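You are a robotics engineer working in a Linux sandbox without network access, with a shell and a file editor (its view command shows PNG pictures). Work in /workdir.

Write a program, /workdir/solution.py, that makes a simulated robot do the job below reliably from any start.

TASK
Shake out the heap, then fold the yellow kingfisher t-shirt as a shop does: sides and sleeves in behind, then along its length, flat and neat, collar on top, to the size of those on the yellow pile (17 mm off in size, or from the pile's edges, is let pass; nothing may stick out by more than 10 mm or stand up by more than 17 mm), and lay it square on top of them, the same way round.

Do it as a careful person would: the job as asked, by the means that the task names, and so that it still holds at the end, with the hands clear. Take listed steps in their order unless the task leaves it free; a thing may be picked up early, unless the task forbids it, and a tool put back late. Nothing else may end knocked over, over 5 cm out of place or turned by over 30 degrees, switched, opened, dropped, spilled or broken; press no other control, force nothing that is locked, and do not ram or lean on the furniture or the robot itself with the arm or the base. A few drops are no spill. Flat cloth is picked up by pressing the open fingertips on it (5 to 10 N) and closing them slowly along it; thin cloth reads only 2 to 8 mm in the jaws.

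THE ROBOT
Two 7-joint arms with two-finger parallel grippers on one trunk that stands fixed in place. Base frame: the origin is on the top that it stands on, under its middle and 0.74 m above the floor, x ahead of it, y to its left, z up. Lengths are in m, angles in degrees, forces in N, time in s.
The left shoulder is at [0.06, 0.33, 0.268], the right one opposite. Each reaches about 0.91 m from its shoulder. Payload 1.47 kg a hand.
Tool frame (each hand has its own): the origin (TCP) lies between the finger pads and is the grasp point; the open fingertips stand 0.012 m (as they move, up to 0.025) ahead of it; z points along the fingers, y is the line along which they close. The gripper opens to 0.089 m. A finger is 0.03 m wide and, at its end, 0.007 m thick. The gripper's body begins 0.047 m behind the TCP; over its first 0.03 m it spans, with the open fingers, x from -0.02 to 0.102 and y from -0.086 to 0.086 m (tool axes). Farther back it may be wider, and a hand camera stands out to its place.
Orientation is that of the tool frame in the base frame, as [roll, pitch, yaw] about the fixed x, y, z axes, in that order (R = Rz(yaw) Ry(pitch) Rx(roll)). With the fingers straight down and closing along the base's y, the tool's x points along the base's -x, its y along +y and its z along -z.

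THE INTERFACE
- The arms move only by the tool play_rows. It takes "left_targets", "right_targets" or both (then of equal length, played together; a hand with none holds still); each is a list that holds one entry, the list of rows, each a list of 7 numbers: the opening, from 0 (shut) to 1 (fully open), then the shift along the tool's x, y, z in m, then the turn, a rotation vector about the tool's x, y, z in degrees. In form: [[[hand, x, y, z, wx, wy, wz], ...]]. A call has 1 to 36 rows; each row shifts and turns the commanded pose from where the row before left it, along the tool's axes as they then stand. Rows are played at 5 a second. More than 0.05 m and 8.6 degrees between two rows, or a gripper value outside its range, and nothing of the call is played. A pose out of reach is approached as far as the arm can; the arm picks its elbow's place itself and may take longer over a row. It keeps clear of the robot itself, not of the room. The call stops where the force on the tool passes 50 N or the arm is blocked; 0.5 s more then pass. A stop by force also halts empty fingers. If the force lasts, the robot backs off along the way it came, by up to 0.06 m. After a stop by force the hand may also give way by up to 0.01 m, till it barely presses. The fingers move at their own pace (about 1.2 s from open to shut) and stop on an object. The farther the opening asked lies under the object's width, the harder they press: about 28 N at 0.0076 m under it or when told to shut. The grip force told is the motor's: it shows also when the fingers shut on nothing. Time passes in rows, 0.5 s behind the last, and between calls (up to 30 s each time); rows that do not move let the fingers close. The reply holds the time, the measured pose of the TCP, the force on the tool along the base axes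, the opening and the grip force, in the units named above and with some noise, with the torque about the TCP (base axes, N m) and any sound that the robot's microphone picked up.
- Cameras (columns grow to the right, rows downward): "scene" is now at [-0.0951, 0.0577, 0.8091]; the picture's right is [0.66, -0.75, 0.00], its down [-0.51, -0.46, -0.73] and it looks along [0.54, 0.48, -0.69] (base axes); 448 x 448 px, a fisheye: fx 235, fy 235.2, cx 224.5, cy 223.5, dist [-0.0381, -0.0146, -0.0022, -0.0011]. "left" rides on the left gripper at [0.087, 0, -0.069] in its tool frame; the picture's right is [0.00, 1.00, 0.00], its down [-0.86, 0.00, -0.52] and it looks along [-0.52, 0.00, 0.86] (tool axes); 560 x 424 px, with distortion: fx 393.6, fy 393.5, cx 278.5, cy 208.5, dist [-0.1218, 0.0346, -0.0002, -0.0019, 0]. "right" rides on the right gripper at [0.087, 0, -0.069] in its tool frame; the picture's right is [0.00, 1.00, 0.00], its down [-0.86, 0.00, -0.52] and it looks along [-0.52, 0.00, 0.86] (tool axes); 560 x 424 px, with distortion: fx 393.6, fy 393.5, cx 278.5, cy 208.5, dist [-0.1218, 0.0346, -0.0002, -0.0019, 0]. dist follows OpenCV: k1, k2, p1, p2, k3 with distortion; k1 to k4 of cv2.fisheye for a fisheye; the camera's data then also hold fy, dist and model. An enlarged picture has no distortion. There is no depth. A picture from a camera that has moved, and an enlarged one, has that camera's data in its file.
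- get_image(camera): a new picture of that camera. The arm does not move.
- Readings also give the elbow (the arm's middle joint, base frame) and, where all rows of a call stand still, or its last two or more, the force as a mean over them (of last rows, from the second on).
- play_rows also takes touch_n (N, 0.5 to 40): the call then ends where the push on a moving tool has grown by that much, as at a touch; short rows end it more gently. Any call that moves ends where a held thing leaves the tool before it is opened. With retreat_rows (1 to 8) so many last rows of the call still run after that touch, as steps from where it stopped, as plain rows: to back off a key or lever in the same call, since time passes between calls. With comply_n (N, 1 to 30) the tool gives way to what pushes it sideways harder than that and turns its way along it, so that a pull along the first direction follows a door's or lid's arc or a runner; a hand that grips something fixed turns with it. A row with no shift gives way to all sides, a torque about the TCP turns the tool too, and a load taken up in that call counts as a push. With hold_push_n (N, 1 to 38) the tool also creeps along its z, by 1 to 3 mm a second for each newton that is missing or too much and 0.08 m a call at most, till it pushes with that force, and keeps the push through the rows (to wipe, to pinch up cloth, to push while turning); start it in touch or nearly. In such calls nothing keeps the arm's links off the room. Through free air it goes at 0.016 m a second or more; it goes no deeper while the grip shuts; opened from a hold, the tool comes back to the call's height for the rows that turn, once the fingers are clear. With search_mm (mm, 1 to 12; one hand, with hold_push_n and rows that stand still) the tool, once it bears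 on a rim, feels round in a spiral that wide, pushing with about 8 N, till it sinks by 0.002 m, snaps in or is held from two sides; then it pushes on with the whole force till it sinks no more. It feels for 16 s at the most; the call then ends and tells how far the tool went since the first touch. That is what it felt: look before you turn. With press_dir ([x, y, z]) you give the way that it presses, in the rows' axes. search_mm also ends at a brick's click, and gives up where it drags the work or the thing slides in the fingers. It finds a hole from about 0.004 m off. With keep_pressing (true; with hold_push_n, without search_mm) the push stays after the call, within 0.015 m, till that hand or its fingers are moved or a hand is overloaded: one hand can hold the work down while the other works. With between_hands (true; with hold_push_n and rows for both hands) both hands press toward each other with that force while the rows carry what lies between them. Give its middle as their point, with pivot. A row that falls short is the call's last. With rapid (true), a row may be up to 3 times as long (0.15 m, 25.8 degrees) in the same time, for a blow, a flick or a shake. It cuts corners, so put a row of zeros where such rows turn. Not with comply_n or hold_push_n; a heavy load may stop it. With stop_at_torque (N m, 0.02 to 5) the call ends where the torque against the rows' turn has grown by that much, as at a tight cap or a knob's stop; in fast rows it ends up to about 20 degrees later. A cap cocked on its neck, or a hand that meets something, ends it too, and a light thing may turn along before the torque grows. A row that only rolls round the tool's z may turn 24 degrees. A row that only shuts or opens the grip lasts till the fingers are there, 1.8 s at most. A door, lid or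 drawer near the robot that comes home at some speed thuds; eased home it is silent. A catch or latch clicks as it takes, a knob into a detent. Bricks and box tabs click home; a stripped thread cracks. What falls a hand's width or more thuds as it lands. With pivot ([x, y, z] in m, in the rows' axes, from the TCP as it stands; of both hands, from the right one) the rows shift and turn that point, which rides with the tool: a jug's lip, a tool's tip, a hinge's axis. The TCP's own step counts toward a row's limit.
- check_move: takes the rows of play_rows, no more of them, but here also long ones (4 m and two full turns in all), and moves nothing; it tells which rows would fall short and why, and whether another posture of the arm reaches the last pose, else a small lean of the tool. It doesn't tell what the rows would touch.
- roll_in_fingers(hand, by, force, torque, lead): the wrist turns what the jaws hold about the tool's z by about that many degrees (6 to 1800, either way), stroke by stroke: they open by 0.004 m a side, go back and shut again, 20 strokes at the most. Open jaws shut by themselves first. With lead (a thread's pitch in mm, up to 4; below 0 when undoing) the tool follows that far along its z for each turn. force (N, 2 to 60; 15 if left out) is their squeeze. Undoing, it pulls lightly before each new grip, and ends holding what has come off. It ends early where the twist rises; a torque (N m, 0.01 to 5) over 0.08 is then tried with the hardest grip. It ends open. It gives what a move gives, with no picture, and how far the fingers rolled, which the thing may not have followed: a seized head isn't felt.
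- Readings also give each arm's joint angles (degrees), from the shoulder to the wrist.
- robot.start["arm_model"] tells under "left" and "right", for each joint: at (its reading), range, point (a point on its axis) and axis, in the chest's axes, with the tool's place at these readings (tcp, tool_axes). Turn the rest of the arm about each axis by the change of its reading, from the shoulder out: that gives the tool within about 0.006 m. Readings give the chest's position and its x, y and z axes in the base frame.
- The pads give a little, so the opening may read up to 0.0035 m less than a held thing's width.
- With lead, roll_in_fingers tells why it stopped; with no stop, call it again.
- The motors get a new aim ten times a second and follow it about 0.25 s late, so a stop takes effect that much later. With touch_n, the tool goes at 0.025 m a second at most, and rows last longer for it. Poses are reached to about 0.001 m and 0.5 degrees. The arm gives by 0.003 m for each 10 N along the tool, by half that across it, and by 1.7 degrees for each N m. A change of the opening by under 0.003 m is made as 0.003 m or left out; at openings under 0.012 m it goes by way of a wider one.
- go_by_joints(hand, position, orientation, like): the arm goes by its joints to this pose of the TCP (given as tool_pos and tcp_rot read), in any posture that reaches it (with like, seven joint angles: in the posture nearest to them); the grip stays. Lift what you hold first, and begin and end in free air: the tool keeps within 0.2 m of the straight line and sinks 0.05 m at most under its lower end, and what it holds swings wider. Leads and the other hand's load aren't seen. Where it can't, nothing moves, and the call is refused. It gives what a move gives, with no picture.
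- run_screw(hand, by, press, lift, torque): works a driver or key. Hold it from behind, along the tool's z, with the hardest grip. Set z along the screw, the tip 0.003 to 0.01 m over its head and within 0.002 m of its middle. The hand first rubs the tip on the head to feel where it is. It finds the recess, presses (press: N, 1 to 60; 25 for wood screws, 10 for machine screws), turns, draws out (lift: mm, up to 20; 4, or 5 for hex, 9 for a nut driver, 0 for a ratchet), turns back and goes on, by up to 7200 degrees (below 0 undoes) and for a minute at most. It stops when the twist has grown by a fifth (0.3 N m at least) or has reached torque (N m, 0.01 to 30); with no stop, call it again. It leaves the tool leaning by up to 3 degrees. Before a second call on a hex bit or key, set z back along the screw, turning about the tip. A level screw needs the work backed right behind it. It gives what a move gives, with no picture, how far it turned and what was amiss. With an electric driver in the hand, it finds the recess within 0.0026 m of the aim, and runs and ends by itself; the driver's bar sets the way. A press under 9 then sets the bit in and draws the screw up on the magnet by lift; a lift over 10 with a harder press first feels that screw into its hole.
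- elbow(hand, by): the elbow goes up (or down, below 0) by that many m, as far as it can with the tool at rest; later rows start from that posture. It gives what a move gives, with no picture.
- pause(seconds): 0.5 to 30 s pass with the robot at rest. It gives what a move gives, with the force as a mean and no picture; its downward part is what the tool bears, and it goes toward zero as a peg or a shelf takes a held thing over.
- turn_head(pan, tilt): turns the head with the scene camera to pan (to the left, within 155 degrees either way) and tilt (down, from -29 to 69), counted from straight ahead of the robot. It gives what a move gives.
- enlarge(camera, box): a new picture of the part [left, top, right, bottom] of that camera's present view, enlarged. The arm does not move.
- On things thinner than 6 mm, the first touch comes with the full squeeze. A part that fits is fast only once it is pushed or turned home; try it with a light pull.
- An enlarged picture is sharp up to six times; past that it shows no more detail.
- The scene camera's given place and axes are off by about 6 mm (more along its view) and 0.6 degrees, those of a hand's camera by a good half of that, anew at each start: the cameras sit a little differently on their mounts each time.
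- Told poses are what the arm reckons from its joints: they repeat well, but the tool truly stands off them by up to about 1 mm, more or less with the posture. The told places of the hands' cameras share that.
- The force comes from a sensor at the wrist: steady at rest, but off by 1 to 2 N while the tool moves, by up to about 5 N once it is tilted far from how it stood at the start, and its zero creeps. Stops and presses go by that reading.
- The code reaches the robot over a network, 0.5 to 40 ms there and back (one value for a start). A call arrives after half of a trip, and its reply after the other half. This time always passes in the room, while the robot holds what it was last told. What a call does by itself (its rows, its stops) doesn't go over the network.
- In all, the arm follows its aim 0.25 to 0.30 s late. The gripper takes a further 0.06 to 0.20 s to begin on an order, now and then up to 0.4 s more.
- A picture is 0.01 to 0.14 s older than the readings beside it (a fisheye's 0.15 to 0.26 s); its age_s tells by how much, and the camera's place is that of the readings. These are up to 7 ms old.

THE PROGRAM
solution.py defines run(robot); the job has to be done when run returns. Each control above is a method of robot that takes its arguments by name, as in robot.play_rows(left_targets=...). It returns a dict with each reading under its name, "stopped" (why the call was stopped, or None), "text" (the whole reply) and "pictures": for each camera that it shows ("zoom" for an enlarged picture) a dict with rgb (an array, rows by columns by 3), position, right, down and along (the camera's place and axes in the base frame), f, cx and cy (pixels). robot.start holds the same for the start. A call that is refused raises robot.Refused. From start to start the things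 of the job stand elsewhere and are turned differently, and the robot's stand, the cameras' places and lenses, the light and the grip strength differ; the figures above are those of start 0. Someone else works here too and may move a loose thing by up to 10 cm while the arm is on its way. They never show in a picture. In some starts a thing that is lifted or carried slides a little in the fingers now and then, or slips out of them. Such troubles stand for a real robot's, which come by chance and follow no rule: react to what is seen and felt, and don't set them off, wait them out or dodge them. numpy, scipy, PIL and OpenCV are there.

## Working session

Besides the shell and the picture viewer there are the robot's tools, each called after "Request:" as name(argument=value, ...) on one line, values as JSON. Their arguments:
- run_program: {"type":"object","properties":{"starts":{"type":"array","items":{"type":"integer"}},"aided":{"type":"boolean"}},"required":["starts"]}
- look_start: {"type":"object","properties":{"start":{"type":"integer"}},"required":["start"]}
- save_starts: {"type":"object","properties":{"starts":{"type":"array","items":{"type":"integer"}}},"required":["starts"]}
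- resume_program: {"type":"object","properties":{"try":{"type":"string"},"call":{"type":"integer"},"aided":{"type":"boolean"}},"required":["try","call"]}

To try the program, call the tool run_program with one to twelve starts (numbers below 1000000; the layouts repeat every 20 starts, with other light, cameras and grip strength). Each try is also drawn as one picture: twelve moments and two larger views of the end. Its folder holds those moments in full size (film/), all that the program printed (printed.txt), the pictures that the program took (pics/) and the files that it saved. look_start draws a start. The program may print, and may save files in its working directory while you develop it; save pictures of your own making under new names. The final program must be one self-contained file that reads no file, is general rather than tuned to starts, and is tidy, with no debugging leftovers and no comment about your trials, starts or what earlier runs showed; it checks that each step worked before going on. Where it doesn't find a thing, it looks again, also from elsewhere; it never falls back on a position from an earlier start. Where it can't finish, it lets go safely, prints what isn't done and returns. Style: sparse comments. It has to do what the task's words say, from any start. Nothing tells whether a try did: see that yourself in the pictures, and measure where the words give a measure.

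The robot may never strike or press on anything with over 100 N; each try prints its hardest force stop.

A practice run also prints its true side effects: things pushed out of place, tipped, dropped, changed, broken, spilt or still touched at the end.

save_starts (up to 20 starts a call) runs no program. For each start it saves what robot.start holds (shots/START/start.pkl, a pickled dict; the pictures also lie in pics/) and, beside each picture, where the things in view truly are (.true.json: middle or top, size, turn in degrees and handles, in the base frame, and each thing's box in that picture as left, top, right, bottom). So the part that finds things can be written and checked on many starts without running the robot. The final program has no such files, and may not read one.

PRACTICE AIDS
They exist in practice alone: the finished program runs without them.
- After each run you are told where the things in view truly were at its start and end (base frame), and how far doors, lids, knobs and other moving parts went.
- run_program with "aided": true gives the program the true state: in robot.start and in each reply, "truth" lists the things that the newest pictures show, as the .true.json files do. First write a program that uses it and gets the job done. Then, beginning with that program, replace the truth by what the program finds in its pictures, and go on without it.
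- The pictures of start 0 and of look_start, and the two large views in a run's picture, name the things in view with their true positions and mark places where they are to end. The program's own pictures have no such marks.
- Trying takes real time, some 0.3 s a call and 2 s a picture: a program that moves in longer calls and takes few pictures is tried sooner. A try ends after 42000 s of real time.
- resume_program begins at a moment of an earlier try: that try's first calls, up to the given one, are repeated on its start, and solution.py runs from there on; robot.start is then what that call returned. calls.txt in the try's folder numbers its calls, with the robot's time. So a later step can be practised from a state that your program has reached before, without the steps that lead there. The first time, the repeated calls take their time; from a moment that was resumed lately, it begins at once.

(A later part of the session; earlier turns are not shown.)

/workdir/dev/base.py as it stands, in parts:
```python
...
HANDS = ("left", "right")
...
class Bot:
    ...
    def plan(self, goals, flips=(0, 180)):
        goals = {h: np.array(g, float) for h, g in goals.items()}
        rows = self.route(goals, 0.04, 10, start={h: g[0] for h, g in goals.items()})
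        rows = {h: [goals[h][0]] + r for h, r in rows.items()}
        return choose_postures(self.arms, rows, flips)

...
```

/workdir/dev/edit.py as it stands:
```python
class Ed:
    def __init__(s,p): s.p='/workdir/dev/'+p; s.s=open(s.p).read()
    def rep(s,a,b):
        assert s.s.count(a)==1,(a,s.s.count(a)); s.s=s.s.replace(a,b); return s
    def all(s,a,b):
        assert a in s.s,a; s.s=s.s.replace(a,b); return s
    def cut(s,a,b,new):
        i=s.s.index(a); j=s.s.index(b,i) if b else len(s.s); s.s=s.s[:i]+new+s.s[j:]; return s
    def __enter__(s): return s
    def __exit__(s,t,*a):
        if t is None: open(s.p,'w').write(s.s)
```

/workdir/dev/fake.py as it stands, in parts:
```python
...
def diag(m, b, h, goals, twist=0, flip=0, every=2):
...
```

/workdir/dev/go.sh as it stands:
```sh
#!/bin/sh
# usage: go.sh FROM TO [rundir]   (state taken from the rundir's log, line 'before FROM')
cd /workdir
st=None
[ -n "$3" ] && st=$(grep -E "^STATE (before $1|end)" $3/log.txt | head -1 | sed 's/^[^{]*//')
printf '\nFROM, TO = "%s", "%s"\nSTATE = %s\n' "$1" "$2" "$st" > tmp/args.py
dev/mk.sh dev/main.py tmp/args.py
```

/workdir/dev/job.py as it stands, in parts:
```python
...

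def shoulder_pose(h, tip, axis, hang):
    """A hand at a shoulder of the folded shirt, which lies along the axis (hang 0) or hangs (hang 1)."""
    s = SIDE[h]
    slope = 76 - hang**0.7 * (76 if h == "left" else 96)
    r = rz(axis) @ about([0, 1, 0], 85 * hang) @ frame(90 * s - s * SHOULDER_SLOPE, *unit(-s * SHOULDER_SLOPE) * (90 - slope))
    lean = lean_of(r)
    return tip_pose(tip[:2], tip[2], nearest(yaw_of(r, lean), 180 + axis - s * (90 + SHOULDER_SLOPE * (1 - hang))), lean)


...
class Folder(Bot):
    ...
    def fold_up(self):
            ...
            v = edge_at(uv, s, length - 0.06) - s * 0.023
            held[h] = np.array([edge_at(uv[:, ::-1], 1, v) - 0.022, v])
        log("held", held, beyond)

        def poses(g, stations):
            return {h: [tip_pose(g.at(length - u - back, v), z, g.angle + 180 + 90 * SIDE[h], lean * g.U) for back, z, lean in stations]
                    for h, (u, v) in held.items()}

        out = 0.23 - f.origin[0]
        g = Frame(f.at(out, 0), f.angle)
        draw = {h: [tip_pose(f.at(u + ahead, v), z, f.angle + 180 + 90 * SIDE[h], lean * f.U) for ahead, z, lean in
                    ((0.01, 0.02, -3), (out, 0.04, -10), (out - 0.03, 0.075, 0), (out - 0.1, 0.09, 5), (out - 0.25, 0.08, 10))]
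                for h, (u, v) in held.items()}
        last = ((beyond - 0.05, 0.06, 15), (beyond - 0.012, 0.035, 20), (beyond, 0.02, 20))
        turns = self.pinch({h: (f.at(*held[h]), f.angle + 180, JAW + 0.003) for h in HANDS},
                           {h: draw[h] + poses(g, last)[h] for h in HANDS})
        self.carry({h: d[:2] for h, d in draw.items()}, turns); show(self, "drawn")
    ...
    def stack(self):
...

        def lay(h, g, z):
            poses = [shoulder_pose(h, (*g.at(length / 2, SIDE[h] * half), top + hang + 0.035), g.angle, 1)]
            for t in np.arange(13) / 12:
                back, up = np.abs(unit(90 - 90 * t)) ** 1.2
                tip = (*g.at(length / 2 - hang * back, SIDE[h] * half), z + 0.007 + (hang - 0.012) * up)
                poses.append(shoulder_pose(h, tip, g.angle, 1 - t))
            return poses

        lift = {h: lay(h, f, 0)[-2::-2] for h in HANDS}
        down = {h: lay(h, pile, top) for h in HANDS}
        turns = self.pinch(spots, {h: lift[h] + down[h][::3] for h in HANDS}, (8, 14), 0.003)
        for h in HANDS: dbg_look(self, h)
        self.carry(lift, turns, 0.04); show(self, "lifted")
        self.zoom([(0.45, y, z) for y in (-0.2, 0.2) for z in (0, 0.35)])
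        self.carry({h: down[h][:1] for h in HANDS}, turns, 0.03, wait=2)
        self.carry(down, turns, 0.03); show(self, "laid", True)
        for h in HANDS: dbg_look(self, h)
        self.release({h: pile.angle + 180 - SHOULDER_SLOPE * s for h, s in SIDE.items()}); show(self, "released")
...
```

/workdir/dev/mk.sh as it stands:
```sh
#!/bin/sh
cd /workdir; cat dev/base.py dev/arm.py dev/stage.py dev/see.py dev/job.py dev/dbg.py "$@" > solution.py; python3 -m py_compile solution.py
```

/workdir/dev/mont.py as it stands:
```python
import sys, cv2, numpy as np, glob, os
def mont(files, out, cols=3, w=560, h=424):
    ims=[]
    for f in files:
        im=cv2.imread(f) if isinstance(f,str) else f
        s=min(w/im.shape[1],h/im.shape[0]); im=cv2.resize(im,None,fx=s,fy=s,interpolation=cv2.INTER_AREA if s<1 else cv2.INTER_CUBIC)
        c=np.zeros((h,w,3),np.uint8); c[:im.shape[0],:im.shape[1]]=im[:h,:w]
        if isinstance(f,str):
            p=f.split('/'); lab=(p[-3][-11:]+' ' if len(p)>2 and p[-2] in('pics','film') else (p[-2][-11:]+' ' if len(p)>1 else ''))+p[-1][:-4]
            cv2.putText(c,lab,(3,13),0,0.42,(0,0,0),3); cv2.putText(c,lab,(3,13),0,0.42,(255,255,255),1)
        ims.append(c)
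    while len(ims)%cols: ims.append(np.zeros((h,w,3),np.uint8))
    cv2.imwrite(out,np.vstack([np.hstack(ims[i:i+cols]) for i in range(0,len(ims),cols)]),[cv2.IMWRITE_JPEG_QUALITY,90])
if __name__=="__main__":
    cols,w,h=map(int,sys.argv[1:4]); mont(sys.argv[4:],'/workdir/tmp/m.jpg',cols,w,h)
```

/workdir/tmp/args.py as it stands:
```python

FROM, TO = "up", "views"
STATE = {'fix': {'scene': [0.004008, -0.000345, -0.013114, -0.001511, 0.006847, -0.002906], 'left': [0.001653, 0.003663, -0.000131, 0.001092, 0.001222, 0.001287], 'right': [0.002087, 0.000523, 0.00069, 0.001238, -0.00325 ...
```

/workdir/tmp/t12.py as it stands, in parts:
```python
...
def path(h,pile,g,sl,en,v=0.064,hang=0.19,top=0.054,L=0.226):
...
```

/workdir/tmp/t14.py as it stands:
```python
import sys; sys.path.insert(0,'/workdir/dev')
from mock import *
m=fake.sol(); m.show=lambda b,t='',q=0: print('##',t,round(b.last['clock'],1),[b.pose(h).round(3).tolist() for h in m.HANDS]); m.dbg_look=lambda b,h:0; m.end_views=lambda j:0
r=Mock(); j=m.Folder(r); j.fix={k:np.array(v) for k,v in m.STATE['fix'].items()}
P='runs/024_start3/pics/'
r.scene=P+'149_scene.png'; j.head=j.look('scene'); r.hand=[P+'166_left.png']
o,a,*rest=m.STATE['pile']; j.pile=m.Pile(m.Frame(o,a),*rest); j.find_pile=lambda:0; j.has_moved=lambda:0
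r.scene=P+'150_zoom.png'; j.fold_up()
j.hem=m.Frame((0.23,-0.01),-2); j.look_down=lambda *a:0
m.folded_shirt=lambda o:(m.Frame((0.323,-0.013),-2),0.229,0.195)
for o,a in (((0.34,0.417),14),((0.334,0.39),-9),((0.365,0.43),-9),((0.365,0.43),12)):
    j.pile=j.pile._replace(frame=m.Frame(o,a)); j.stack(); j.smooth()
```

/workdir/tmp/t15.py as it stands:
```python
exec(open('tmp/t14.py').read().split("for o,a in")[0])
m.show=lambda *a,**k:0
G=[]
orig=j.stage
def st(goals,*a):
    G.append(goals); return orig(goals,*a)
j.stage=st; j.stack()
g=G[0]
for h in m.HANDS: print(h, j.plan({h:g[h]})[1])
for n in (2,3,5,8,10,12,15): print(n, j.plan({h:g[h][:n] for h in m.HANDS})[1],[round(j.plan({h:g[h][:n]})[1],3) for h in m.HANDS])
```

```bash
cd /workdir && cat >> tmp/t15.py <<'EOF'
for h in m.HANDS:
    ch,room=j.plan({h:g[h]}); print(h,ch,room)
    q,turn=ch[h]
    fake.diag(m,j,h,g[h],twist=q[2],flip=turn,every=3)
EOF
python tmp/t15.py 2>&1 | tail -90 | cut -c1-200
```

```text
## survey 0 [[0.4, 0.47, 0.3, 180.0, -0.0, -0.0, 1.0], [0.4, -0.47, 0.3, 180.0, -0.0, -0.0, 1.0]]
strip [ 0.1072 -0.004 ] -2.6 0.1928 0.4444 [(0.02, np.float64(0.0921), np.float64(-0.0925)), (0.1, np.float64(0.095), np.float64(-0.094)), (0.2, np.float64(0.0952), np.float64(-0.0994)), (0.3, np.floa
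held {'left': array([0.41212819, 0.07683404]), 'right': array([ 0.40499604, -0.07660368])} 0.022466858884849394
stage room 0.015 {'left': ([-13.0, 29.0, 50.0, 103.0, -26.0, 60.0, 134.0], np.float64(0.0)), 'right': ([-19.0, 21.0, 50.0, 112.0, -20.0, 56.0, 133.0], np.float64(0.0))}
## pressed 2.4 [[0.54, 0.053, 0.025, 267.409, -2.997, 0.136, 0.372], [0.526, -0.1, 0.025, 87.409, -2.997, 0.136, 0.372]]
## shut 4.7 [[0.524, 0.054, 0.021, 267.409, -2.997, 0.136, 0.0], [0.51, -0.099, 0.021, 87.409, -2.997, 0.136, 0.0]]
## drawn 6.0 [[0.649, 0.048, 0.065, 267.409, -9.99, 0.452, 0.0], [0.635, -0.105, 0.065, 87.409, -9.99, 0.452, 0.0]]
## half 8.1 [[0.391, 0.06, 0.105, 267.409, 9.99, -0.452, 0.0], [0.377, -0.093, 0.105, 87.409, 9.99, -0.452, 0.0]]
hem now [ 0.10705939 -0.00416849] -2.1334588715472904 [array([0.10977482, 0.08863927]), array([ 0.10434396, -0.09697624])]
## collar folded 10.4 [[0.111, 0.073, 0.043, 267.867, 19.986, -0.745, 0.0], [0.113, -0.081, 0.043, 87.867, 19.986, -0.745, 0.0]]
## survey 14.0 [[0.4, 0.47, 0.3, 180.0, -0.0, -0.0, 0.34], [0.4, -0.47, 0.3, 180.0, -0.0, -0.0, 0.34]]
before crease [array([ 0.105 , -0.0033]), np.float64(0.1862), np.float64(0.4399)]
stage room 0.041 {'right': ([55.0, -5.0, 0.0, 136.0, -0.0, 49.0, 57.0], np.float64(0.0))}
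## patted 23.7 [[0.4, 0.47, 0.3, 180.0, -0.0, -0.0, 0.34], [0.295, -0.089, 0.156, 177.867, -0.0, -0.0, 0.158]]
package [ 0.323 -0.013] -2 0.195 0.229 hem [-0.09304805 -0.00024748]
stage room -0.016 {'left': ([5.0, -37.0, 50.0, 152.0, 33.0, 58.0, 91.0], np.float64(180.0)), 'right': ([30.0, -31.0, 25.0, 157.0, 16.0, 53.0, -73.0], np.float64(0.0))}
left -0.01608355136058667
right -0.0158817479609472
2 0.02396763784382955 [np.float64(0.029), np.float64(0.024)]
3 0.017094504889899713 [np.float64(0.026), np.float64(0.022)]
5 -0.00902735247438798 [np.float64(0.004), np.float64(0.012)]
8 -0.0157965770474353 [np.float64(0.004), np.float64(0.011)]
10 -0.0157965770474353 [np.float64(0.004), np.float64(0.011)]
12 -0.01587485701002693 [np.float64(0.004), np.float64(-0.016)]
15 -0.016102520467069354 [np.float64(-0.016), np.float64(-0.016)]
left {'left': (array([  4.75885189, -36.75065577,  50.        , 152.24560328,
        32.72053016,  57.99522171, -89.37387468]), np.float64(0.0))} -0.01608355136058667
0 [ 0.24  0.07  0.15 61.    0.    0.  ] [  5. -37.  50. 152.  33.  58. -89.] miss 0.000 elb -0.09,0.52 base 0.197 pole 0.097 cam 0.219
3 [ 0.24  0.07  0.08 61.    7.   -3.88] [  5. -29.  62. 163.  42.  32. -90.] miss 0.000 elb -0.06,0.54 base 0.164 pole 0.096 cam 0.146
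6 [ 2.500e-01  6.000e-02  4.000e-02  6.139e+01  1.198e+01 -8.350e+00] [ -5. -13.  76. 167.  41.   5. -87.] miss 0.000 elb 0.01,0.56 base 0.141 pole 0.100 cam 0.105
9 [ 2.700e-01  6.000e-02  8.000e-02  6.459e+01  1.701e+01 -1.887e+01] [  33.  -15.   38.  169.   65.   -1. -109.] miss 0.001 elb 0.01,0.56 base 0.104 pole 0.103 cam 0.159
12 [ 3.200e-01  6.000e-02  1.400e-01  7.092e+01  1.362e+01 -2.396e+01] [  23.  -26.   29.  164.   56.   19. -108.] miss 0.000 elb -0.03,0.55 base 0.131 pole 0.154 cam 0.227
15 [ 3.800e-01  6.000e-02  1.800e-01  7.853e+01  9.080e+00 -2.663e+01] [  13.  -20.   23.  151.   47.   33. -103.] miss 0.000 elb 0.00,0.56 base 0.195 pole 0.185 cam 0.279
18 [ 4.300e-01  6.000e-02  2.300e-01  8.495e+01  4.940e+00 -2.718e+01] [  7. -14.  20. 137.  39.  45. -92.] miss 0.000 elb 0.03,0.56 base 0.254 pole 0.200 cam 0.328
21 [  0.44   0.1    0.29  88.14   4.29 -27.  ] [  4. -19.  16. 130.  34.  59. -89.] miss 0.000 elb 0.01,0.56 base 0.254 pole 0.208 cam 0.392
24 [  0.44   0.21   0.29  92.15   6.14 -26.48] [ -2. -24.   5. 135.  31.  65. -98.] miss 0.000 elb -0.01,0.56 base 0.228 pole 0.222 cam 0.392
27 [  0.43   0.33   0.29  96.17   7.98 -25.97] [  -9.  -23.   -5.  133.   27.   71. -107.] miss 0.000 elb -0.01,0.56 base 0.236 pole 0.224 cam 0.392
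30 [  0.43   0.44   0.29 100.18   9.82 -25.45] [ -15.  -16.  -16.  125.   23.   76. -116.] miss 0.000 elb 0.02,0.56 base 0.268 pole 0.235 cam 0.392
33 [  0.41   0.51   0.27 100.09  12.8  -24.51] [ -18.  -12.  -22.  125.   23.   74. -128.] miss 0.000 elb 0.04,0.56 base 0.278 pole 0.242 cam 0.368
36 [  0.33   0.49   0.21  89.34  18.74 -20.83] [ -23.  -31.  -24.  150.   18.   61. -143.] miss 0.000 elb -0.05,0.54 base 0.170 pole 0.211 cam 0.302
39 [  0.27   0.47   0.13  80.17  20.58 -11.67] [ -32.  -46.  -25.  174.    8.   46. -155.] miss 0.000 elb -0.10,0.50 base 0.085 pole 0.175 cam 0.203
right {'right': (array([ 29.92045251, -31.41395106,  25.        , 156.95360695,
        15.98217881,  53.09490553, -73.13438782]), np.float64(0.0))} -0.0158817479609472
0 [ 2.30e-01 -9.00e-02  1.50e-01  2.95e+02  0.00e+00  0.00e+00] [ 30. -31.  25. 157.  16.  53. -73.] miss 0.000 elb -0.05,0.54 base 0.177 pole 0.130 cam 0.219
3 [ 2.30e-01 -9.00e-02  8.00e-02  2.95e+02  7.25e+00  3.38e+00] [ 30. -24.  32. 168.  18.  27. -69.] miss 0.000 elb -0.02,0.55 base 0.145 pole 0.122 cam 0.146
6 [ 2.4000e-01 -8.0000e-02  4.0000e-02  2.9456e+02  1.4140e+01  8.2100e+00] [ 17. -12.  46. 174.   7.   1. -58.] miss 0.000 elb 0.02,0.56 base 0.116 pole 0.122 cam 0.104
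9 [ 2.7000e-01 -9.0000e-02  1.0000e-01  2.8833e+02  2.6280e+01  2.2400e+01] [ 33. -25.  21. 183.  -1. -14. -52.] miss 0.000 elb -0.01,0.55 base 0.054 pole 0.150 cam 0.176
12 [ 3.2000e-01 -9.0000e-02  1.5000e-01  2.8013e+02  2.7800e+01  2.6690e+01] [ 44. -31.  -5. 178.  -5.  -6. -56.] miss 0.000 elb -0.01,0.55 base 0.069 pole 0.200 cam 0.238
15 [ 3.9000e-01 -9.0000e-02  1.9000e-01  2.7064e+02  2.7370e+01  2.6660e+01] [ 50. -27. -18. 167.  -2.   1. -57.] miss 0.000 elb 0.02,0.55 base 0.121 pole 0.232 cam 0.278
18 [ 4.2000e-01 -9.0000e-02  2.6000e-01  2.6536e+02  2.6510e+01  2.5580e+01] [ 48. -31. -17. 155.  -1.  18. -54.] miss 0.000 elb -0.00,0.55 base 0.153 pole 0.245 cam 0.352
21 [ 4.300e-01 -2.000e-02  2.900e-01  2.670e+02  2.494e+01  2.632e+01] [ 51. -21. -12. 143.   1.  22. -49.] miss 0.000 elb 0.03,0.56 base 0.207 pole 0.216 cam 0.384
24 [4.4000e-01 1.0000e-01 2.9000e-01 2.7101e+02 2.2940e+01 2.7890e+01] [ 56.  -3.  -7. 126.   2.  21. -45.] miss 0.000 elb 0.09,0.56 base 0.293 pole 0.171 cam 0.384
27 [4.5000e-01 2.1000e-01 2.9000e-01 2.7503e+02 2.0940e+01 2.9460e+01] [ 59.  14.  -5. 104.   2.  25. -42.] miss 0.000 elb 0.13,0.54 base 0.389 pole 0.138 cam 0.384
30 [  0.46   0.33   0.29 279.04  18.93  31.03] [ 61.  35.  -3.  73.   2.  35. -41.] miss 0.000 elb 0.17,0.48 base 0.489 pole 0.121 cam 0.384
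33 [4.2000e-01 3.6000e-01 2.4000e-01 2.8669e+02 1.8980e+01 3.3360e+01] [ 64.  38.  -2.  77.  -0.  26. -44.] miss 0.000 elb 0.16,0.46 base 0.491 pole 0.107 cam 0.334
36 [3.4000e-01 3.4000e-01 1.8000e-01 3.0036e+02 1.9240e+01 3.1230e+01] [ 74.  32.  -7.  97. -10.  16. -43.] miss 0.000 elb 0.12,0.49 base 0.444 pole 0.069 cam 0.261
39 [2.9000e-01 3.3000e-01 1.0000e-01 3.1018e+02 1.6590e+01 1.8350e+01] [ 78.  39.  -7.  92. -14.  27. -45.] miss 0.000 elb 0.11,0.46 base 0.475 pole 0.043 cam 0.166
```

```bash
cd /workdir && python - <<'EOF'
import sys; sys.path.insert(0,'dev')
from edit import Ed
with Ed('job.py') as e:
    e.rep('''def shoulder_pose(h, tip, axis, hang):''','''def shoulder_pose(h, tip, axis, hang, reaching):''')
    e.rep('''    slope = 76 - hang**0.7 * (76 if h == "left" else 96)
''','''    slope = 76 - (96 * hang**0.7 if reaching else 76 * hang)
''')
    e.rep('''out = 0.23 - f.origin[0]''','''out = 0.27 - f.origin[0]''')
    e.rep('''        def lay(h, g, z):
''','''        def lay(h, g, z, reaching=False):
''')
    e.rep('''top + hang + 0.035), g.angle, 1)]''','''top + hang + 0.035), g.angle, 1, reaching)]''')
    e.rep('''shoulder_pose(h, tip, g.angle, 1 - t))''','''shoulder_pose(h, tip, g.angle, 1 - t, reaching))''')
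    e.rep('''down = {h: lay(h, pile, top) for h in HANDS}''','''down = {h: lay(h, pile, top, h == "right") for h in HANDS}''')
EOF
dev/go.sh up views runs/024_start3
sed -i 's/j.hem=m.Frame((0.23,-0.01),-2)/j.hem=m.Frame((0.27,-0.01),-2)/; s/(0.323,-0.013)/(0.363,-0.013)/' tmp/t14.py
python tmp/t14.py | grep -E "room|REFUSED" | cut -c1-220; python tmp/t15.py 2>&1 | tail -45 | cut -c1-200
```

```text
stage room -0.422 {'left': ([8.0, 22.0, 25.0, 104.0, -11.0, 57.0, -55.0], np.float64(-180.0)), 'right': ([26.0, 14.0, 0.0, 112.0, -0.0, 53.0, -61.0], np.float64(180.0))}
stage room 0.041 {'right': ([55.0, -5.0, 0.0, 136.0, -0.0, 49.0, 57.0], np.float64(0.0))}
stage room -0.002 {'left': ([25.0, -21.0, 25.0, 150.0, 11.0, 50.0, -78.0], np.float64(0.0)), 'right': ([-2.0, -35.0, 50.0, 151.0, 32.0, 57.0, 89.0], np.float64(-180.0))}
stage room 0.005 {'left': ([-65.0, -55.0, 25.0, 159.0, 21.0, 75.0, -42.0], np.float64(0.0))}
stage room -0.003 {'left': ([25.0, -21.0, 25.0, 150.0, 11.0, 50.0, 102.0], np.float64(180.0)), 'right': ([49.0, -23.0, 0.0, 153.0, -0.0, 50.0, -66.0], np.float64(0.0))}
stage room -0.007 {'left': ([-62.0, -50.0, 25.0, 157.0, 20.0, 72.0, -61.0], np.float64(0.0))}
stage room -0.001 {'left': ([50.0, -19.0, 0.0, 150.0, 0.0, 49.0, 111.0], np.float64(180.0)), 'right': ([-2.0, -35.0, 50.0, 151.0, 32.0, 57.0, -91.0], np.float64(0.0))}
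stage room 0.007 {'left': ([-64.0, -37.0, 25.0, 150.0, 16.0, 65.0, -60.0], np.float64(0.0))}
stage room -0.001 {'left': ([50.0, -19.0, 0.0, 150.0, 0.0, 49.0, -69.0], np.float64(0.0)), 'right': ([-2.0, -35.0, 50.0, 151.0, 32.0, 57.0, 89.0], np.float64(-180.0))}
stage room 0.014 {'left': ([-63.0, -46.0, 25.0, 155.0, 19.0, 70.0, -40.0], np.float64(0.0))}
stage room 0.041 {'right': ([55.0, -5.0, 0.0, 136.0, -0.0, 49.0, 57.0], np.float64(0.0))}
## patted 24.1 [[0.4, 0.47, 0.3, 180.0, -0.0, -0.0, 0.34], [0.295, -0.089, 0.156, 177.867, -0.0, -0.0, 0.158]]
package [ 0.363 -0.013] -2 0.195 0.229 hem [-0.09304805 -0.00024748]
stage room -0.002 {'left': ([25.0, -21.0, 25.0, 150.0, 11.0, 50.0, -78.0], np.float64(0.0)), 'right': ([-2.0, -35.0, 50.0, 151.0, 32.0, 57.0, 89.0], np.float64(-180.0))}
left -0.0021517226781989783
right 0.004882557680968715
2 0.02982292180799408 [np.float64(0.032), np.float64(0.031)]
3 0.017094506479148487 [np.float64(0.018), np.float64(0.024)]
5 0.004894597859058862 [np.float64(0.005), np.float64(0.013)]
8 0.004894597859058862 [np.float64(0.005), np.float64(0.013)]
10 0.004894597859058862 [np.float64(0.005), np.float64(0.013)]
12 0.004882557680968715 [np.float64(0.005), np.float64(0.005)]
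15 -0.0021517226781989783 [np.float64(-0.002), np.float64(0.005)]
left {'left': (array([ 25.23963797, -20.79418936,  25.        , 149.56956256,
        11.30228106,  49.97251248, -77.53720495]), np.float64(0.0))} -0.0021517226781989783
0 [ 0.28  0.07  0.15 61.    0.    0.  ] [ 25. -21.  25. 150.  11.  50. -78.] miss 0.000 elb -0.00,0.56 base 0.220 pole 0.148 cam 0.219
3 [ 0.28  0.07  0.08 61.    7.   -3.88] [ 24. -14.  30. 161.   9.  24. -73.] miss 0.000 elb 0.03,0.56 base 0.186 pole 0.148 cam 0.146
6 [ 3.000e-01  6.000e-02  5.000e-02  6.157e+01  1.077e+01 -9.520e+00] [ 16.  -3.  34. 163.  -2.   5. -67.] miss 0.000 elb 0.08,0.56 base 0.173 pole 0.169 cam 0.118
9 [ 3.300e-01  6.000e-02  1.000e-01  6.550e+01  7.070e+00 -1.694e+01] [ 30. -13.  17. 159.  33.  19. -97.] miss 0.000 elb 0.04,0.56 base 0.181 pole 0.175 cam 0.188
12 [ 3.800e-01  6.000e-02  1.600e-01  7.187e+01  4.620e+00 -2.294e+01] [  27.  -14.    9.  149.   36.   32. -101.] miss 0.000 elb 0.04,0.57 base 0.219 pole 0.202 cam 0.251
15 [ 4.400e-01  6.000e-02  1.900e-01  8.051e+01  3.780e+00 -2.630e+01] [ 23.  -7.   5. 137.  36.  39. -97.] miss 0.000 elb 0.07,0.57 base 0.274 pole 0.217 cam 0.288
18 [ 4.700e-01  6.000e-02  2.600e-01  8.573e+01  3.680e+00 -2.712e+01] [ 21.  -7.   3. 125.  31.  50. -87.] miss 0.000 elb 0.08,0.57 base 0.302 pole 0.224 cam 0.360
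21 [  0.47   0.14   0.29  89.48   4.91 -26.83] [ 17. -14.  -2. 127.  29.  58. -89.] miss 0.000 elb 0.04,0.56 base 0.274 pole 0.238 cam 0.392
24 [  0.46   0.25   0.29  93.49   6.75 -26.31] [ 10. -21. -11. 131.  25.  64. -97.] miss 0.000 elb 0.01,0.56 base 0.250 pole 0.244 cam 0.392
27 [  0.45   0.37   0.29  97.5    8.59 -25.79] [   4.  -21.  -21.  130.   21.   70. -106.] miss 0.000 elb 0.00,0.56 base 0.258 pole 0.246 cam 0.392
30 [  0.43   0.48   0.29 101.52  10.44 -25.27] [  -1.  -14.  -32.  121.   20.   76. -117.] miss 0.000 elb 0.03,0.56 base 0.286 pole 0.251 cam 0.392
33 [  0.4    0.51   0.25  96.51  10.91 -24.4 ] [  -4.  -16.  -36.  130.   18.   71. -129.] miss 0.000 elb 0.02,0.56 base 0.259 pole 0.250 cam 0.344
36 [  0.31   0.49   0.18  84.66  11.11 -17.6 ] [ -12.  -35.  -33.  153.    3.   60. -136.] miss 0.000 elb -0.08,0.53 base 0.148 pole 0.232 cam 0.274
39 [ 0.26  0.47  0.1  77.63 12.98 -6.17] [ -23.  -46.  -30.  177.  -12.   41. -140.] miss 0.000 elb -0.12,0.50 base 0.077 pole 0.204 cam 0.172
right {'right': (array([ -2.32413832, -34.98424315,  50.        , 151.42329722,
        31.53597011,  57.08895056,  88.55719857]), np.float64(-180.0))} 0.004882557680968715
0 [ 2.70e-01 -9.00e-02  1.50e-01  2.95e+02  0.00e+00  0.00e+00] [ -2. -35.  50. 151.  32.  57.  89.] miss 0.000 elb -0.08,0.53 base 0.202 pole 0.115 cam 0.219
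3 [ 2.70e-01 -9.00e-02  8.00e-02  2.95e+02  7.25e+00  3.38e+00] [ -2. -27.  61. 162.  40.  31.  88.] miss 0.000 elb -0.05,0.54 base 0.168 pole 0.115 cam 0.146
6 [ 2.9000e-01 -8.0000e-02  5.0000e-02  2.9443e+02  1.1410e+01  8.7400e+00] [ -9. -11.  68. 165.  39.   8.  87.] miss 0.000 elb 0.03,0.56 base 0.155 pole 0.135 cam 0.108
9 [ 3.200e-01 -8.000e-02  1.000e-01  2.905e+02  8.230e+00  1.641e+01] [  4. -21.  43. 161.  51.  25.  72.] miss 0.000 elb -0.01,0.55 base 0.160 pole 0.153 cam 0.151
12 [ 3.7000e-01 -9.0000e-02  1.6000e-01  2.8413e+02  6.2100e+00  2.2560e+01] [ -2. -21.  34. 152.  48.  38.  71.] miss 0.000 elb -0.01,0.56 base 0.196 pole 0.176 cam 0.191
15 [ 4.4000e-01 -9.0000e-02  1.9000e-01  2.7549e+02  5.6100e+00  2.5970e+01] [ -8. -13.  32. 140.  44.  42.  78.] miss 0.000 elb 0.04,0.56 base 0.251 pole 0.197 cam 0.214
18 [ 4.7000e-01 -9.0000e-02  2.6000e-01  2.7027e+02  5.5600e+00  2.6800e+01] [-11. -13.  30. 129.  38.  53.  88.] miss 0.000 elb 0.04,0.56 base 0.279 pole 0.203 cam 0.282
21 [ 4.7000e-01 -2.0000e-02  2.9000e-01  2.7106e+02  7.6800e+00  2.7640e+01] [ -8.  -9.  37. 122.  34.  49.  99.] miss 0.000 elb 0.06,0.56 base 0.300 pole 0.192 cam 0.312
24 [4.7000e-01 1.0000e-01 2.9000e-01 2.7386e+02 1.0860e+01 2.8810e+01] [ -3.   5.  47. 114.  16.  36. 119.] miss 0.000 elb 0.12,0.56 base 0.347 pole 0.196 cam 0.310
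27 [4.6000e-01 2.1000e-01 2.9000e-01 2.7665e+02 1.4030e+01 2.9990e+01] [ 16.  22.  42.  97. -13.  33. 143.] miss 0.000 elb 0.19,0.52 base 0.413 pole 0.200 cam 0.308
30 [  0.46   0.33   0.29 279.45  17.21  31.16] [ 37.  40.  32.  70. -28.  40. 153.] miss 0.000 elb 0.22,0.46 base 0.494 pole 0.176 cam 0.306
33 [4.2000e-01 3.6000e-01 2.4000e-01 2.8669e+02 1.8980e+01 3.3360e+01] [ 42.  42.  29.  75. -35.  31. 156.] miss 0.000 elb 0.22,0.45 base 0.491 pole 0.159 cam 0.259
36 [3.4000e-01 3.4000e-01 1.8000e-01 3.0036e+02 1.9240e+01 3.1230e+01] [ 47.  35.  24.  93. -46.  23. 161.] miss 0.000 elb 0.19,0.48 base 0.444 pole 0.126 cam 0.212
39 [2.9000e-01 3.3000e-01 1.0000e-01 3.1018e+02 1.6590e+01 1.8350e+01] [ 53.  42.  25.  90. -47.  36. 154.] miss 0.000 elb 0.18,0.45 base 0.475 pole 0.103 cam 0.156
```

```bash
cd /workdir && for cfg in "0.23 -10" "0.24 -5" "0.25 0" "0.26 5" "0.27 10"; do set -- $cfg; sed -i -E "s/out = 0\.[0-9]+ - f.origin/out = $1 - f.origin/; s/\(out, 0.04, -?[0-9]+\)/(out, 0.04, $2)/" dev/job.py; dev/go.sh up views runs/024_start3; sed -i -E "s/j.hem=m.Frame\(\([0-9.]+,-0.01\),-2\)/j.hem=m.Frame(($1,-0.01),-2)/; s/\(m.Frame\(\([0-9.+]+,-0.013\)/(m.Frame(($1+0.093,-0.013)/" tmp/t14.py; echo $cfg; python tmp/t14.py | grep -E "room|REFUSED" | cut -c1-17 | tr '\n' ' '; echo; done
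```

```text
0.23 -10
stage room 0.015  stage room 0.041  stage room -0.001 stage room 0.005  stage room -0.003 stage room -0.007 stage room -0.001 stage room 0.007  stage room -0.001 stage room 0.014  
0.24 -5
stage room 0.015  stage room 0.041  stage room 0.000  stage room 0.005  stage room -0.003 stage room -0.007 stage room 0.005  stage room 0.007  stage room 0.005  stage room 0.014  
0.25 0
stage room 0.012  stage room 0.041  stage room 0.000  stage room 0.005  stage room -0.003 stage room -0.007 stage room 0.003  stage room 0.007  stage room 0.003  stage room 0.014  
0.26 5
stage room -0.004 stage room 0.041  stage room 0.000  stage room 0.005  stage room -0.003 stage room -0.007 stage room 0.001  stage room 0.007  stage room 0.001  stage room 0.014  
0.27 10
stage room -0.004 stage room 0.041  stage room -0.002 stage room 0.005  stage room -0.003 stage room -0.007 stage room -0.001 stage room 0.007  stage room -0.001 stage room 0.014  
```

```bash
cd /workdir && set -- 0.24 -5; sed -i -E "s/out = 0\.[0-9]+ - f.origin/out = $1 - f.origin/; s/\(out, 0.04, -?[0-9]+\)/(out, 0.04, $2)/" dev/job.py; dev/go.sh up views runs/024_start3; grep -n "out = \|(out, " solution.py
```

```text
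399:    out = []
943:        out = 0.24 - f.origin[0]
944:        g = Frame(f.at(out, 0), f.angle)
946:                    ((0.01, 0.02, -3), (out, 0.04, -5), (out - 0.03, 0.075, 0), (out - 0.1, 0.09, 5), (out - 0.25, 0.08, 10))]
```

Request:
resume_program(try="runs/024_start3", call=121, aided=true)

```text
start 3: the program ran to its end; ended at 287 s after 50 calls; force stops 1, the hardest at 59 N; side effects: ts tee is still touched; picture: runs/028_start3/film.png
truly, at the start (base frame, m): yellow kingfisher t-shirt middle [0.281, 0.093, 0.032], its own corners (two of the hem, then the upper outer ends) [[0.285, 0.014, 0.001], [0.276, 0.086, 0.001], [0.379, 0.142, 0.001], [0.204, 0.038, 0.001]], the middle of its top edge [0.303, 0.177, 0.005], 21% lying open; folded yellow t-shirt middle [0.34, 0.417, 0.043], turned 104.0 degrees; folded yellow t-shirt middle [0.33, 0.405, 0.022], turned 102.0 degrees; shirt ware board middle [0.336, 0.411, 0.006], turned 103.0 degrees
truly, at the end (base frame, m): yellow kingfisher t-shirt middle [0.352, -0.011, 0.011], its own corners (two of the hem, then the upper outer ends) [[0.245, -0.031, 0.008], [0.236, 0.018, 0.018], [0.384, -0.036, 0.007], [0.364, 0.007, 0.028]], the middle of its top edge [0.249, 0.001, 0.007], 27% lying open; shirt ware board middle [0.336, 0.411, 0.006], turned 103.0 degrees; folded yellow t-shirt middle [0.34, 0.417, 0.043], turned 104.0 degrees
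```

```bash
cd /workdir && grep -v "^STATE" runs/028_start3/log.txt | cut -c1-260; ls runs/028_start3/pics | grep png
```

```text
## survey t=212.6 real=7 
    l [0.4011, 0.4692, 0.2995] [180.0, -0.0, 0.0] F [0.1, 0.1, 0.3] op 0.0136 0.0 elb 0.005 
    r [0.4006, -0.4701, 0.2999] [180.0, 0.0, -0.0] F [-0.3, 0.3, 0.1] op 0.0303 0.0 elb 0.0061 
    T [[0.121, -0.032, 0.011], [0.111, 0.017, 0.018], [0.445, -0.053, 0.017], [0.424, 0.001, 0.005]] neck [0.534, -0.015, 0.002] open 0.56 top 0.027
strip [ 0.1059 -0.0038] -2.2 0.193 0.4462 [(0.02, (0.0914), (-0.092)), (0.1, (0.0948), (-0.0936)), (0.2, (0.0957), (-0.0999)), (0.3, (0.0992), (-0.0983)), (0.35, (0.1005), (-0.0999)), (0.4, (0.1001), (-0.1008))]
held {'left': array([0.41276924, 0.07774927]), 'right': array([ 0.40499848, -0.07734037])} 0.02063070636099773
stage room 0.015 {'left': ([-13.0, 29.0, 50.0, 103.0, -25.0, 60.0, 134.0], (0.0)), 'right': ([-19.0, 21.0, 50.0, 112.0, -20.0, 56.0, 133.0], (0.0))}
## pressed t=223.6 real=20 
    l [0.5398, 0.0569, 0.0271] [268.0, -3.0, 0.0] F [0.2, 0.6, 5.1] op 0.0326 0.4 elb 0.284 
    r [0.526, -0.0974, 0.0263] [88.0, -3.0, 0.0] F [-0.4, -0.1, 3.1] op 0.0337 0.2 elb 0.268 
    T [[0.121, -0.032, 0.011], [0.111, 0.017, 0.018], [0.445, -0.053, 0.017], [0.424, 0.001, 0.005]] neck [0.534, -0.015, 0.002] open 0.56 top 0.027
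## shut t=226.0 real=44 
    l [0.5253, 0.0572, 0.0273] [268.0, -3.0, 0.0] F [1.2, 0.2, 7.7] op 0.0024 4.3 elb 0.2771 
    r [0.512, -0.0958, 0.027] [88.0, -3.0, 0.0] F [1.5, 0.0, 8.4] op 0.002 25.6 elb 0.2591 
    T [[0.121, -0.032, 0.011], [0.111, 0.017, 0.018], [0.446, -0.054, 0.017], [0.425, 0.0, 0.005]] neck [0.53, -0.014, 0.009] open 0.55 top 0.027
## drawn t=228.3 real=64 
    l [0.657, 0.053, 0.0649] [268.0, -5.0, 0.0] F [-0.1, -0.2, 0.0] op 0.0024 4.3 elb 0.327 
    r [0.643, -0.1021, 0.0648] [88.0, -5.0, 0.0] F [-0.3, 0.0, 0.2] op 0.002 25.0 elb 0.314 
    T [[0.254, -0.033, 0.011], [0.244, 0.016, 0.018], [0.579, -0.06, 0.017], [0.559, -0.005, 0.005]] neck [0.658, -0.019, 0.042] open 0.53 top 0.061
## half t=230.4 real=82 
    l [0.4008, 0.0632, 0.1037] [268.0, 10.0, -1.0] F [0.1, 0.2, 0.2] op 0.0024 4.7 elb 0.101 
    r [0.3873, -0.0926, 0.1055] [88.0, 10.0, -1.0] F [-0.2, 0.5, 0.3] op 0.002 25.7 elb 0.0601 
    T [[0.254, -0.033, 0.011], [0.244, 0.016, 0.018], [0.474, -0.052, 0.005], [0.466, -0.003, 0.03]] neck [0.393, -0.008, 0.086] open 0.35 top 0.101
hem now [ 0.23783326 -0.00674852] -2.066140895084608 [array([0.24089968, 0.08540351]), array([ 0.23476684, -0.09890054])]
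## collar folded t=233.0 real=106 
    l [0.2451, 0.0709, 0.0444] [268.0, 20.0, -1.0] F [0.0, 0.1, 0.4] op 0.0024 4.3 elb -0.027 
    r [0.2469, -0.0838, 0.0434] [88.0, 20.0, -1.0] F [0.6, 0.8, 0.3] op 0.002 25.8 elb -0.0148 
    T [[0.245, -0.034, 0.01], [0.237, 0.016, 0.018], [0.384, -0.037, 0.008], [0.361, 0.006, 0.029]] neck [0.244, 0.0, 0.019] open 0.28 top 0.041
## survey t=246.6 real=130 
    l [0.3998, 0.4696, 0.3006] [180.0, -0.0, 0.0] F [0.1, 0.1, 0.2] op 0.0303 0.1 elb 0.004 
    r [0.3998, -0.4697, 0.2998] [180.0, 0.0, 0.0] F [0.0, 0.5, 0.5] op 0.0299 0.1 elb 0.0041 
    T [[0.245, -0.033, 0.009], [0.237, 0.015, 0.017], [0.385, -0.037, 0.007], [0.363, 0.006, 0.028]] neck [0.243, 0.001, 0.012] open 0.28 top 0.039
before crease [array([ 0.2281, -0.0057]), (0.1917), (0.2228)]
stage room 0.070 {'right': ([42.0, 10.0, 0.0, 118.0, 0.0, 52.0, 44.0], (0.0))}
## patted t=260.1 real=185 
    l [0.3999, 0.4696, 0.3004] [180.0, -0.0, 0.0] F [0.2, 0.2, 0.2] op 0.0303 0.0 elb 0.004 
    r [0.4271, -0.0911, 0.1561] [178.0, 0.0, -0.0] F [0.3, 0.4, 0.4] op 0.0139 0.0 elb 0.1 
    T [[0.246, -0.034, 0.009], [0.238, 0.015, 0.018], [0.387, -0.036, 0.006], [0.367, 0.007, 0.028]] neck [0.251, -0.002, 0.009] open 0.29 top 0.034
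stage room 0.084 {'left': ([-40.0, -21.0, 0.0, 114.0, 15.0, 100.0, -129.0], (0.0))}
stage room 0.072 {'left': ([-22.0, -33.0, 0.0, 124.0, 19.0, 97.0, -111.0], (0.0))}
height 0.048 0.8768181208957614
pile [0.3395 0.4164] 14.0 [0.2203 0.1801 0.048 ]
## survey t=270.4 real=195 
    l [0.3997, 0.4694, 0.3003] [180.0, -0.0, 0.0] F [0.0, 0.2, 0.3] op 0.0303 0.1 elb 0.005 
    r [0.3999, -0.4698, 0.3002] [180.0, -0.0, -0.0] F [-0.1, 0.4, 0.4] op 0.0139 0.1 elb 0.0051 
    T [[0.246, -0.034, 0.009], [0.238, 0.015, 0.018], [0.387, -0.036, 0.006], [0.367, 0.007, 0.028]] neck [0.251, -0.002, 0.009] open 0.29 top 0.034
stage room 0.100 {'left': ([35.0, -24.0, 0.0, 121.0, 17.0, 72.0, -59.0], (0.0))}
package [ 0.3411 -0.0084] -1.2 0.1977 0.2255 hem [-0.10325183 -0.00062672]
stage room -0.002 {'left': ([3.0, -36.0, 50.0, 152.0, 33.0, 58.0, 90.0], (180.0)), 'right': ([2.0, -41.0, 50.0, 154.0, 35.0, 60.0, -91.0], (0.0))}
## pressed t=283.6 real=211 
    l [0.2447, 0.0711, 0.0275] [242.0, 7.0, -4.0] F [0.3, 1.0, 3.4] op 0.0449 0.4 elb 0.019 
    r [0.241, -0.0834, 0.0279] [296.0, 7.0, 4.0] F [0.1, 0.3, 1.0] op 0.0439 0.3 elb 0.0079 
    T [[0.246, -0.034, 0.009], [0.238, 0.017, 0.018], [0.387, -0.036, 0.007], [0.366, 0.007, 0.028]] neck [0.251, -0.002, 0.01] open 0.29 top 0.033
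STOPPED clock: 286.9
left_tool_pos: [0.2563, 0.0625, 0.0289]
left_tcp_rot: [166.3, -0.2, 61.8]
left_ft_force: [-1.4, 1.6, 6.7]
left_wrist_torque: [-0.02, -0.05, 0.02]
left_opening: 0.0139
left_grasp_force: 0.9
left_joint angles: [-18.6, -10.5, 84.2, 166.1, 24.3, 4.6, 104.2]
left_elbow: [0.031, 0.265, 0.5568]
right_tool_pos: [0.2528, -0.0734, 0.0281]
right_tcp_rot: [167.1, 0.0, 115.6]
right_ft_force: [-1.7, -0.7, 6.4]
right_wrist_torque: [0.03, -0.06, 0.0]
right_opening: 0.0143
right_grasp_force: 1.0
right_joint angles: [4.0, -6.5, 50.5, 168.1, -15.0, 4.9, -45.9]
right_elbow: [0.0569, -0.29, 0.5632]
left joints allow a turn about the tool's z of: [320.0, 0.0]
right joints allow a turn about the tool's z of: [80.0, -140.0]
chest position: [0.0001, 0.0001, 0.2681]
chest axes: [[1.0, 0.0, 0.0001], [0.0, 1.0, 0.0], [-0.0001, 0.0, 1.0]]
head pan, tilt: [0.0, 62.0]
stops so far: 1, the hardest at 59 N
stopped in row 7 (right hand): the force on the tool passed its limit at 59 N (the readings are from after the stop); the commanded pose is now the measured one
UPSET in stack a move was stopped (stopped in row 7 (right hand): the force on the tool passed its limit at 59 N (the readings are from after the stop); the commanded pose is now the measured one)
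## upset t=286.9 real=252 stop=stopped in row 7 (right hand): the force on the tool passed its limit at 59 N (the readings are from after the stop); the commanded pose is now the measured one
    l [0.2563, 0.0625, 0.0289] [242.0, 12.0, -6.0] F [-1.4, 1.6, 6.7] op 0.0139 0.9 elb 0.031 [-18.6, -10.5, 84.2, 166.1, 24.3, 4.6, 104.2]
    r [0.2528, -0.0734, 0.0281] [296.0, 12.0, 6.0] F [-1.7, -0.7, 6.4] op 0.0143 1.0 elb 0.0569 [4.0, -6.5, 50.5, 168.1, -15.0, 4.9, -45.9]
    T [[0.245, -0.031, 0.008], [0.236, 0.018, 0.018], [0.384, -0.036, 0.007], [0.364, 0.007, 0.028]] neck [0.249, 0.001, 0.007] open 0.27 top 0.033
151_scene.png
154_scene.png
155_zoom.png
159_zoom.png
161_left.png
162_right.png
166_zoom.png
168_zoom.png
170_left.png
171_right.png
177_scene.png
178_zoom.png
186_left.png
188_left.png
190_scene.png
191_zoom.png
193_left.png
198_zoom.png
200_left.png
201_right.png
204_scene.png
```

```bash
cd /workdir && P=runs/028_start3/pics; python dev/mont.py 4 480 400 $P/155_zoom.png $P/166_zoom.png $P/168_zoom.png $P/170_left.png $P/171_right.png $P/178_zoom.png $P/191_zoom.png $P/193_left.png $P/198_zoom.png $P/200_left.png $P/201_right.png $P/204_scene.png
```

```text
(no output)
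```

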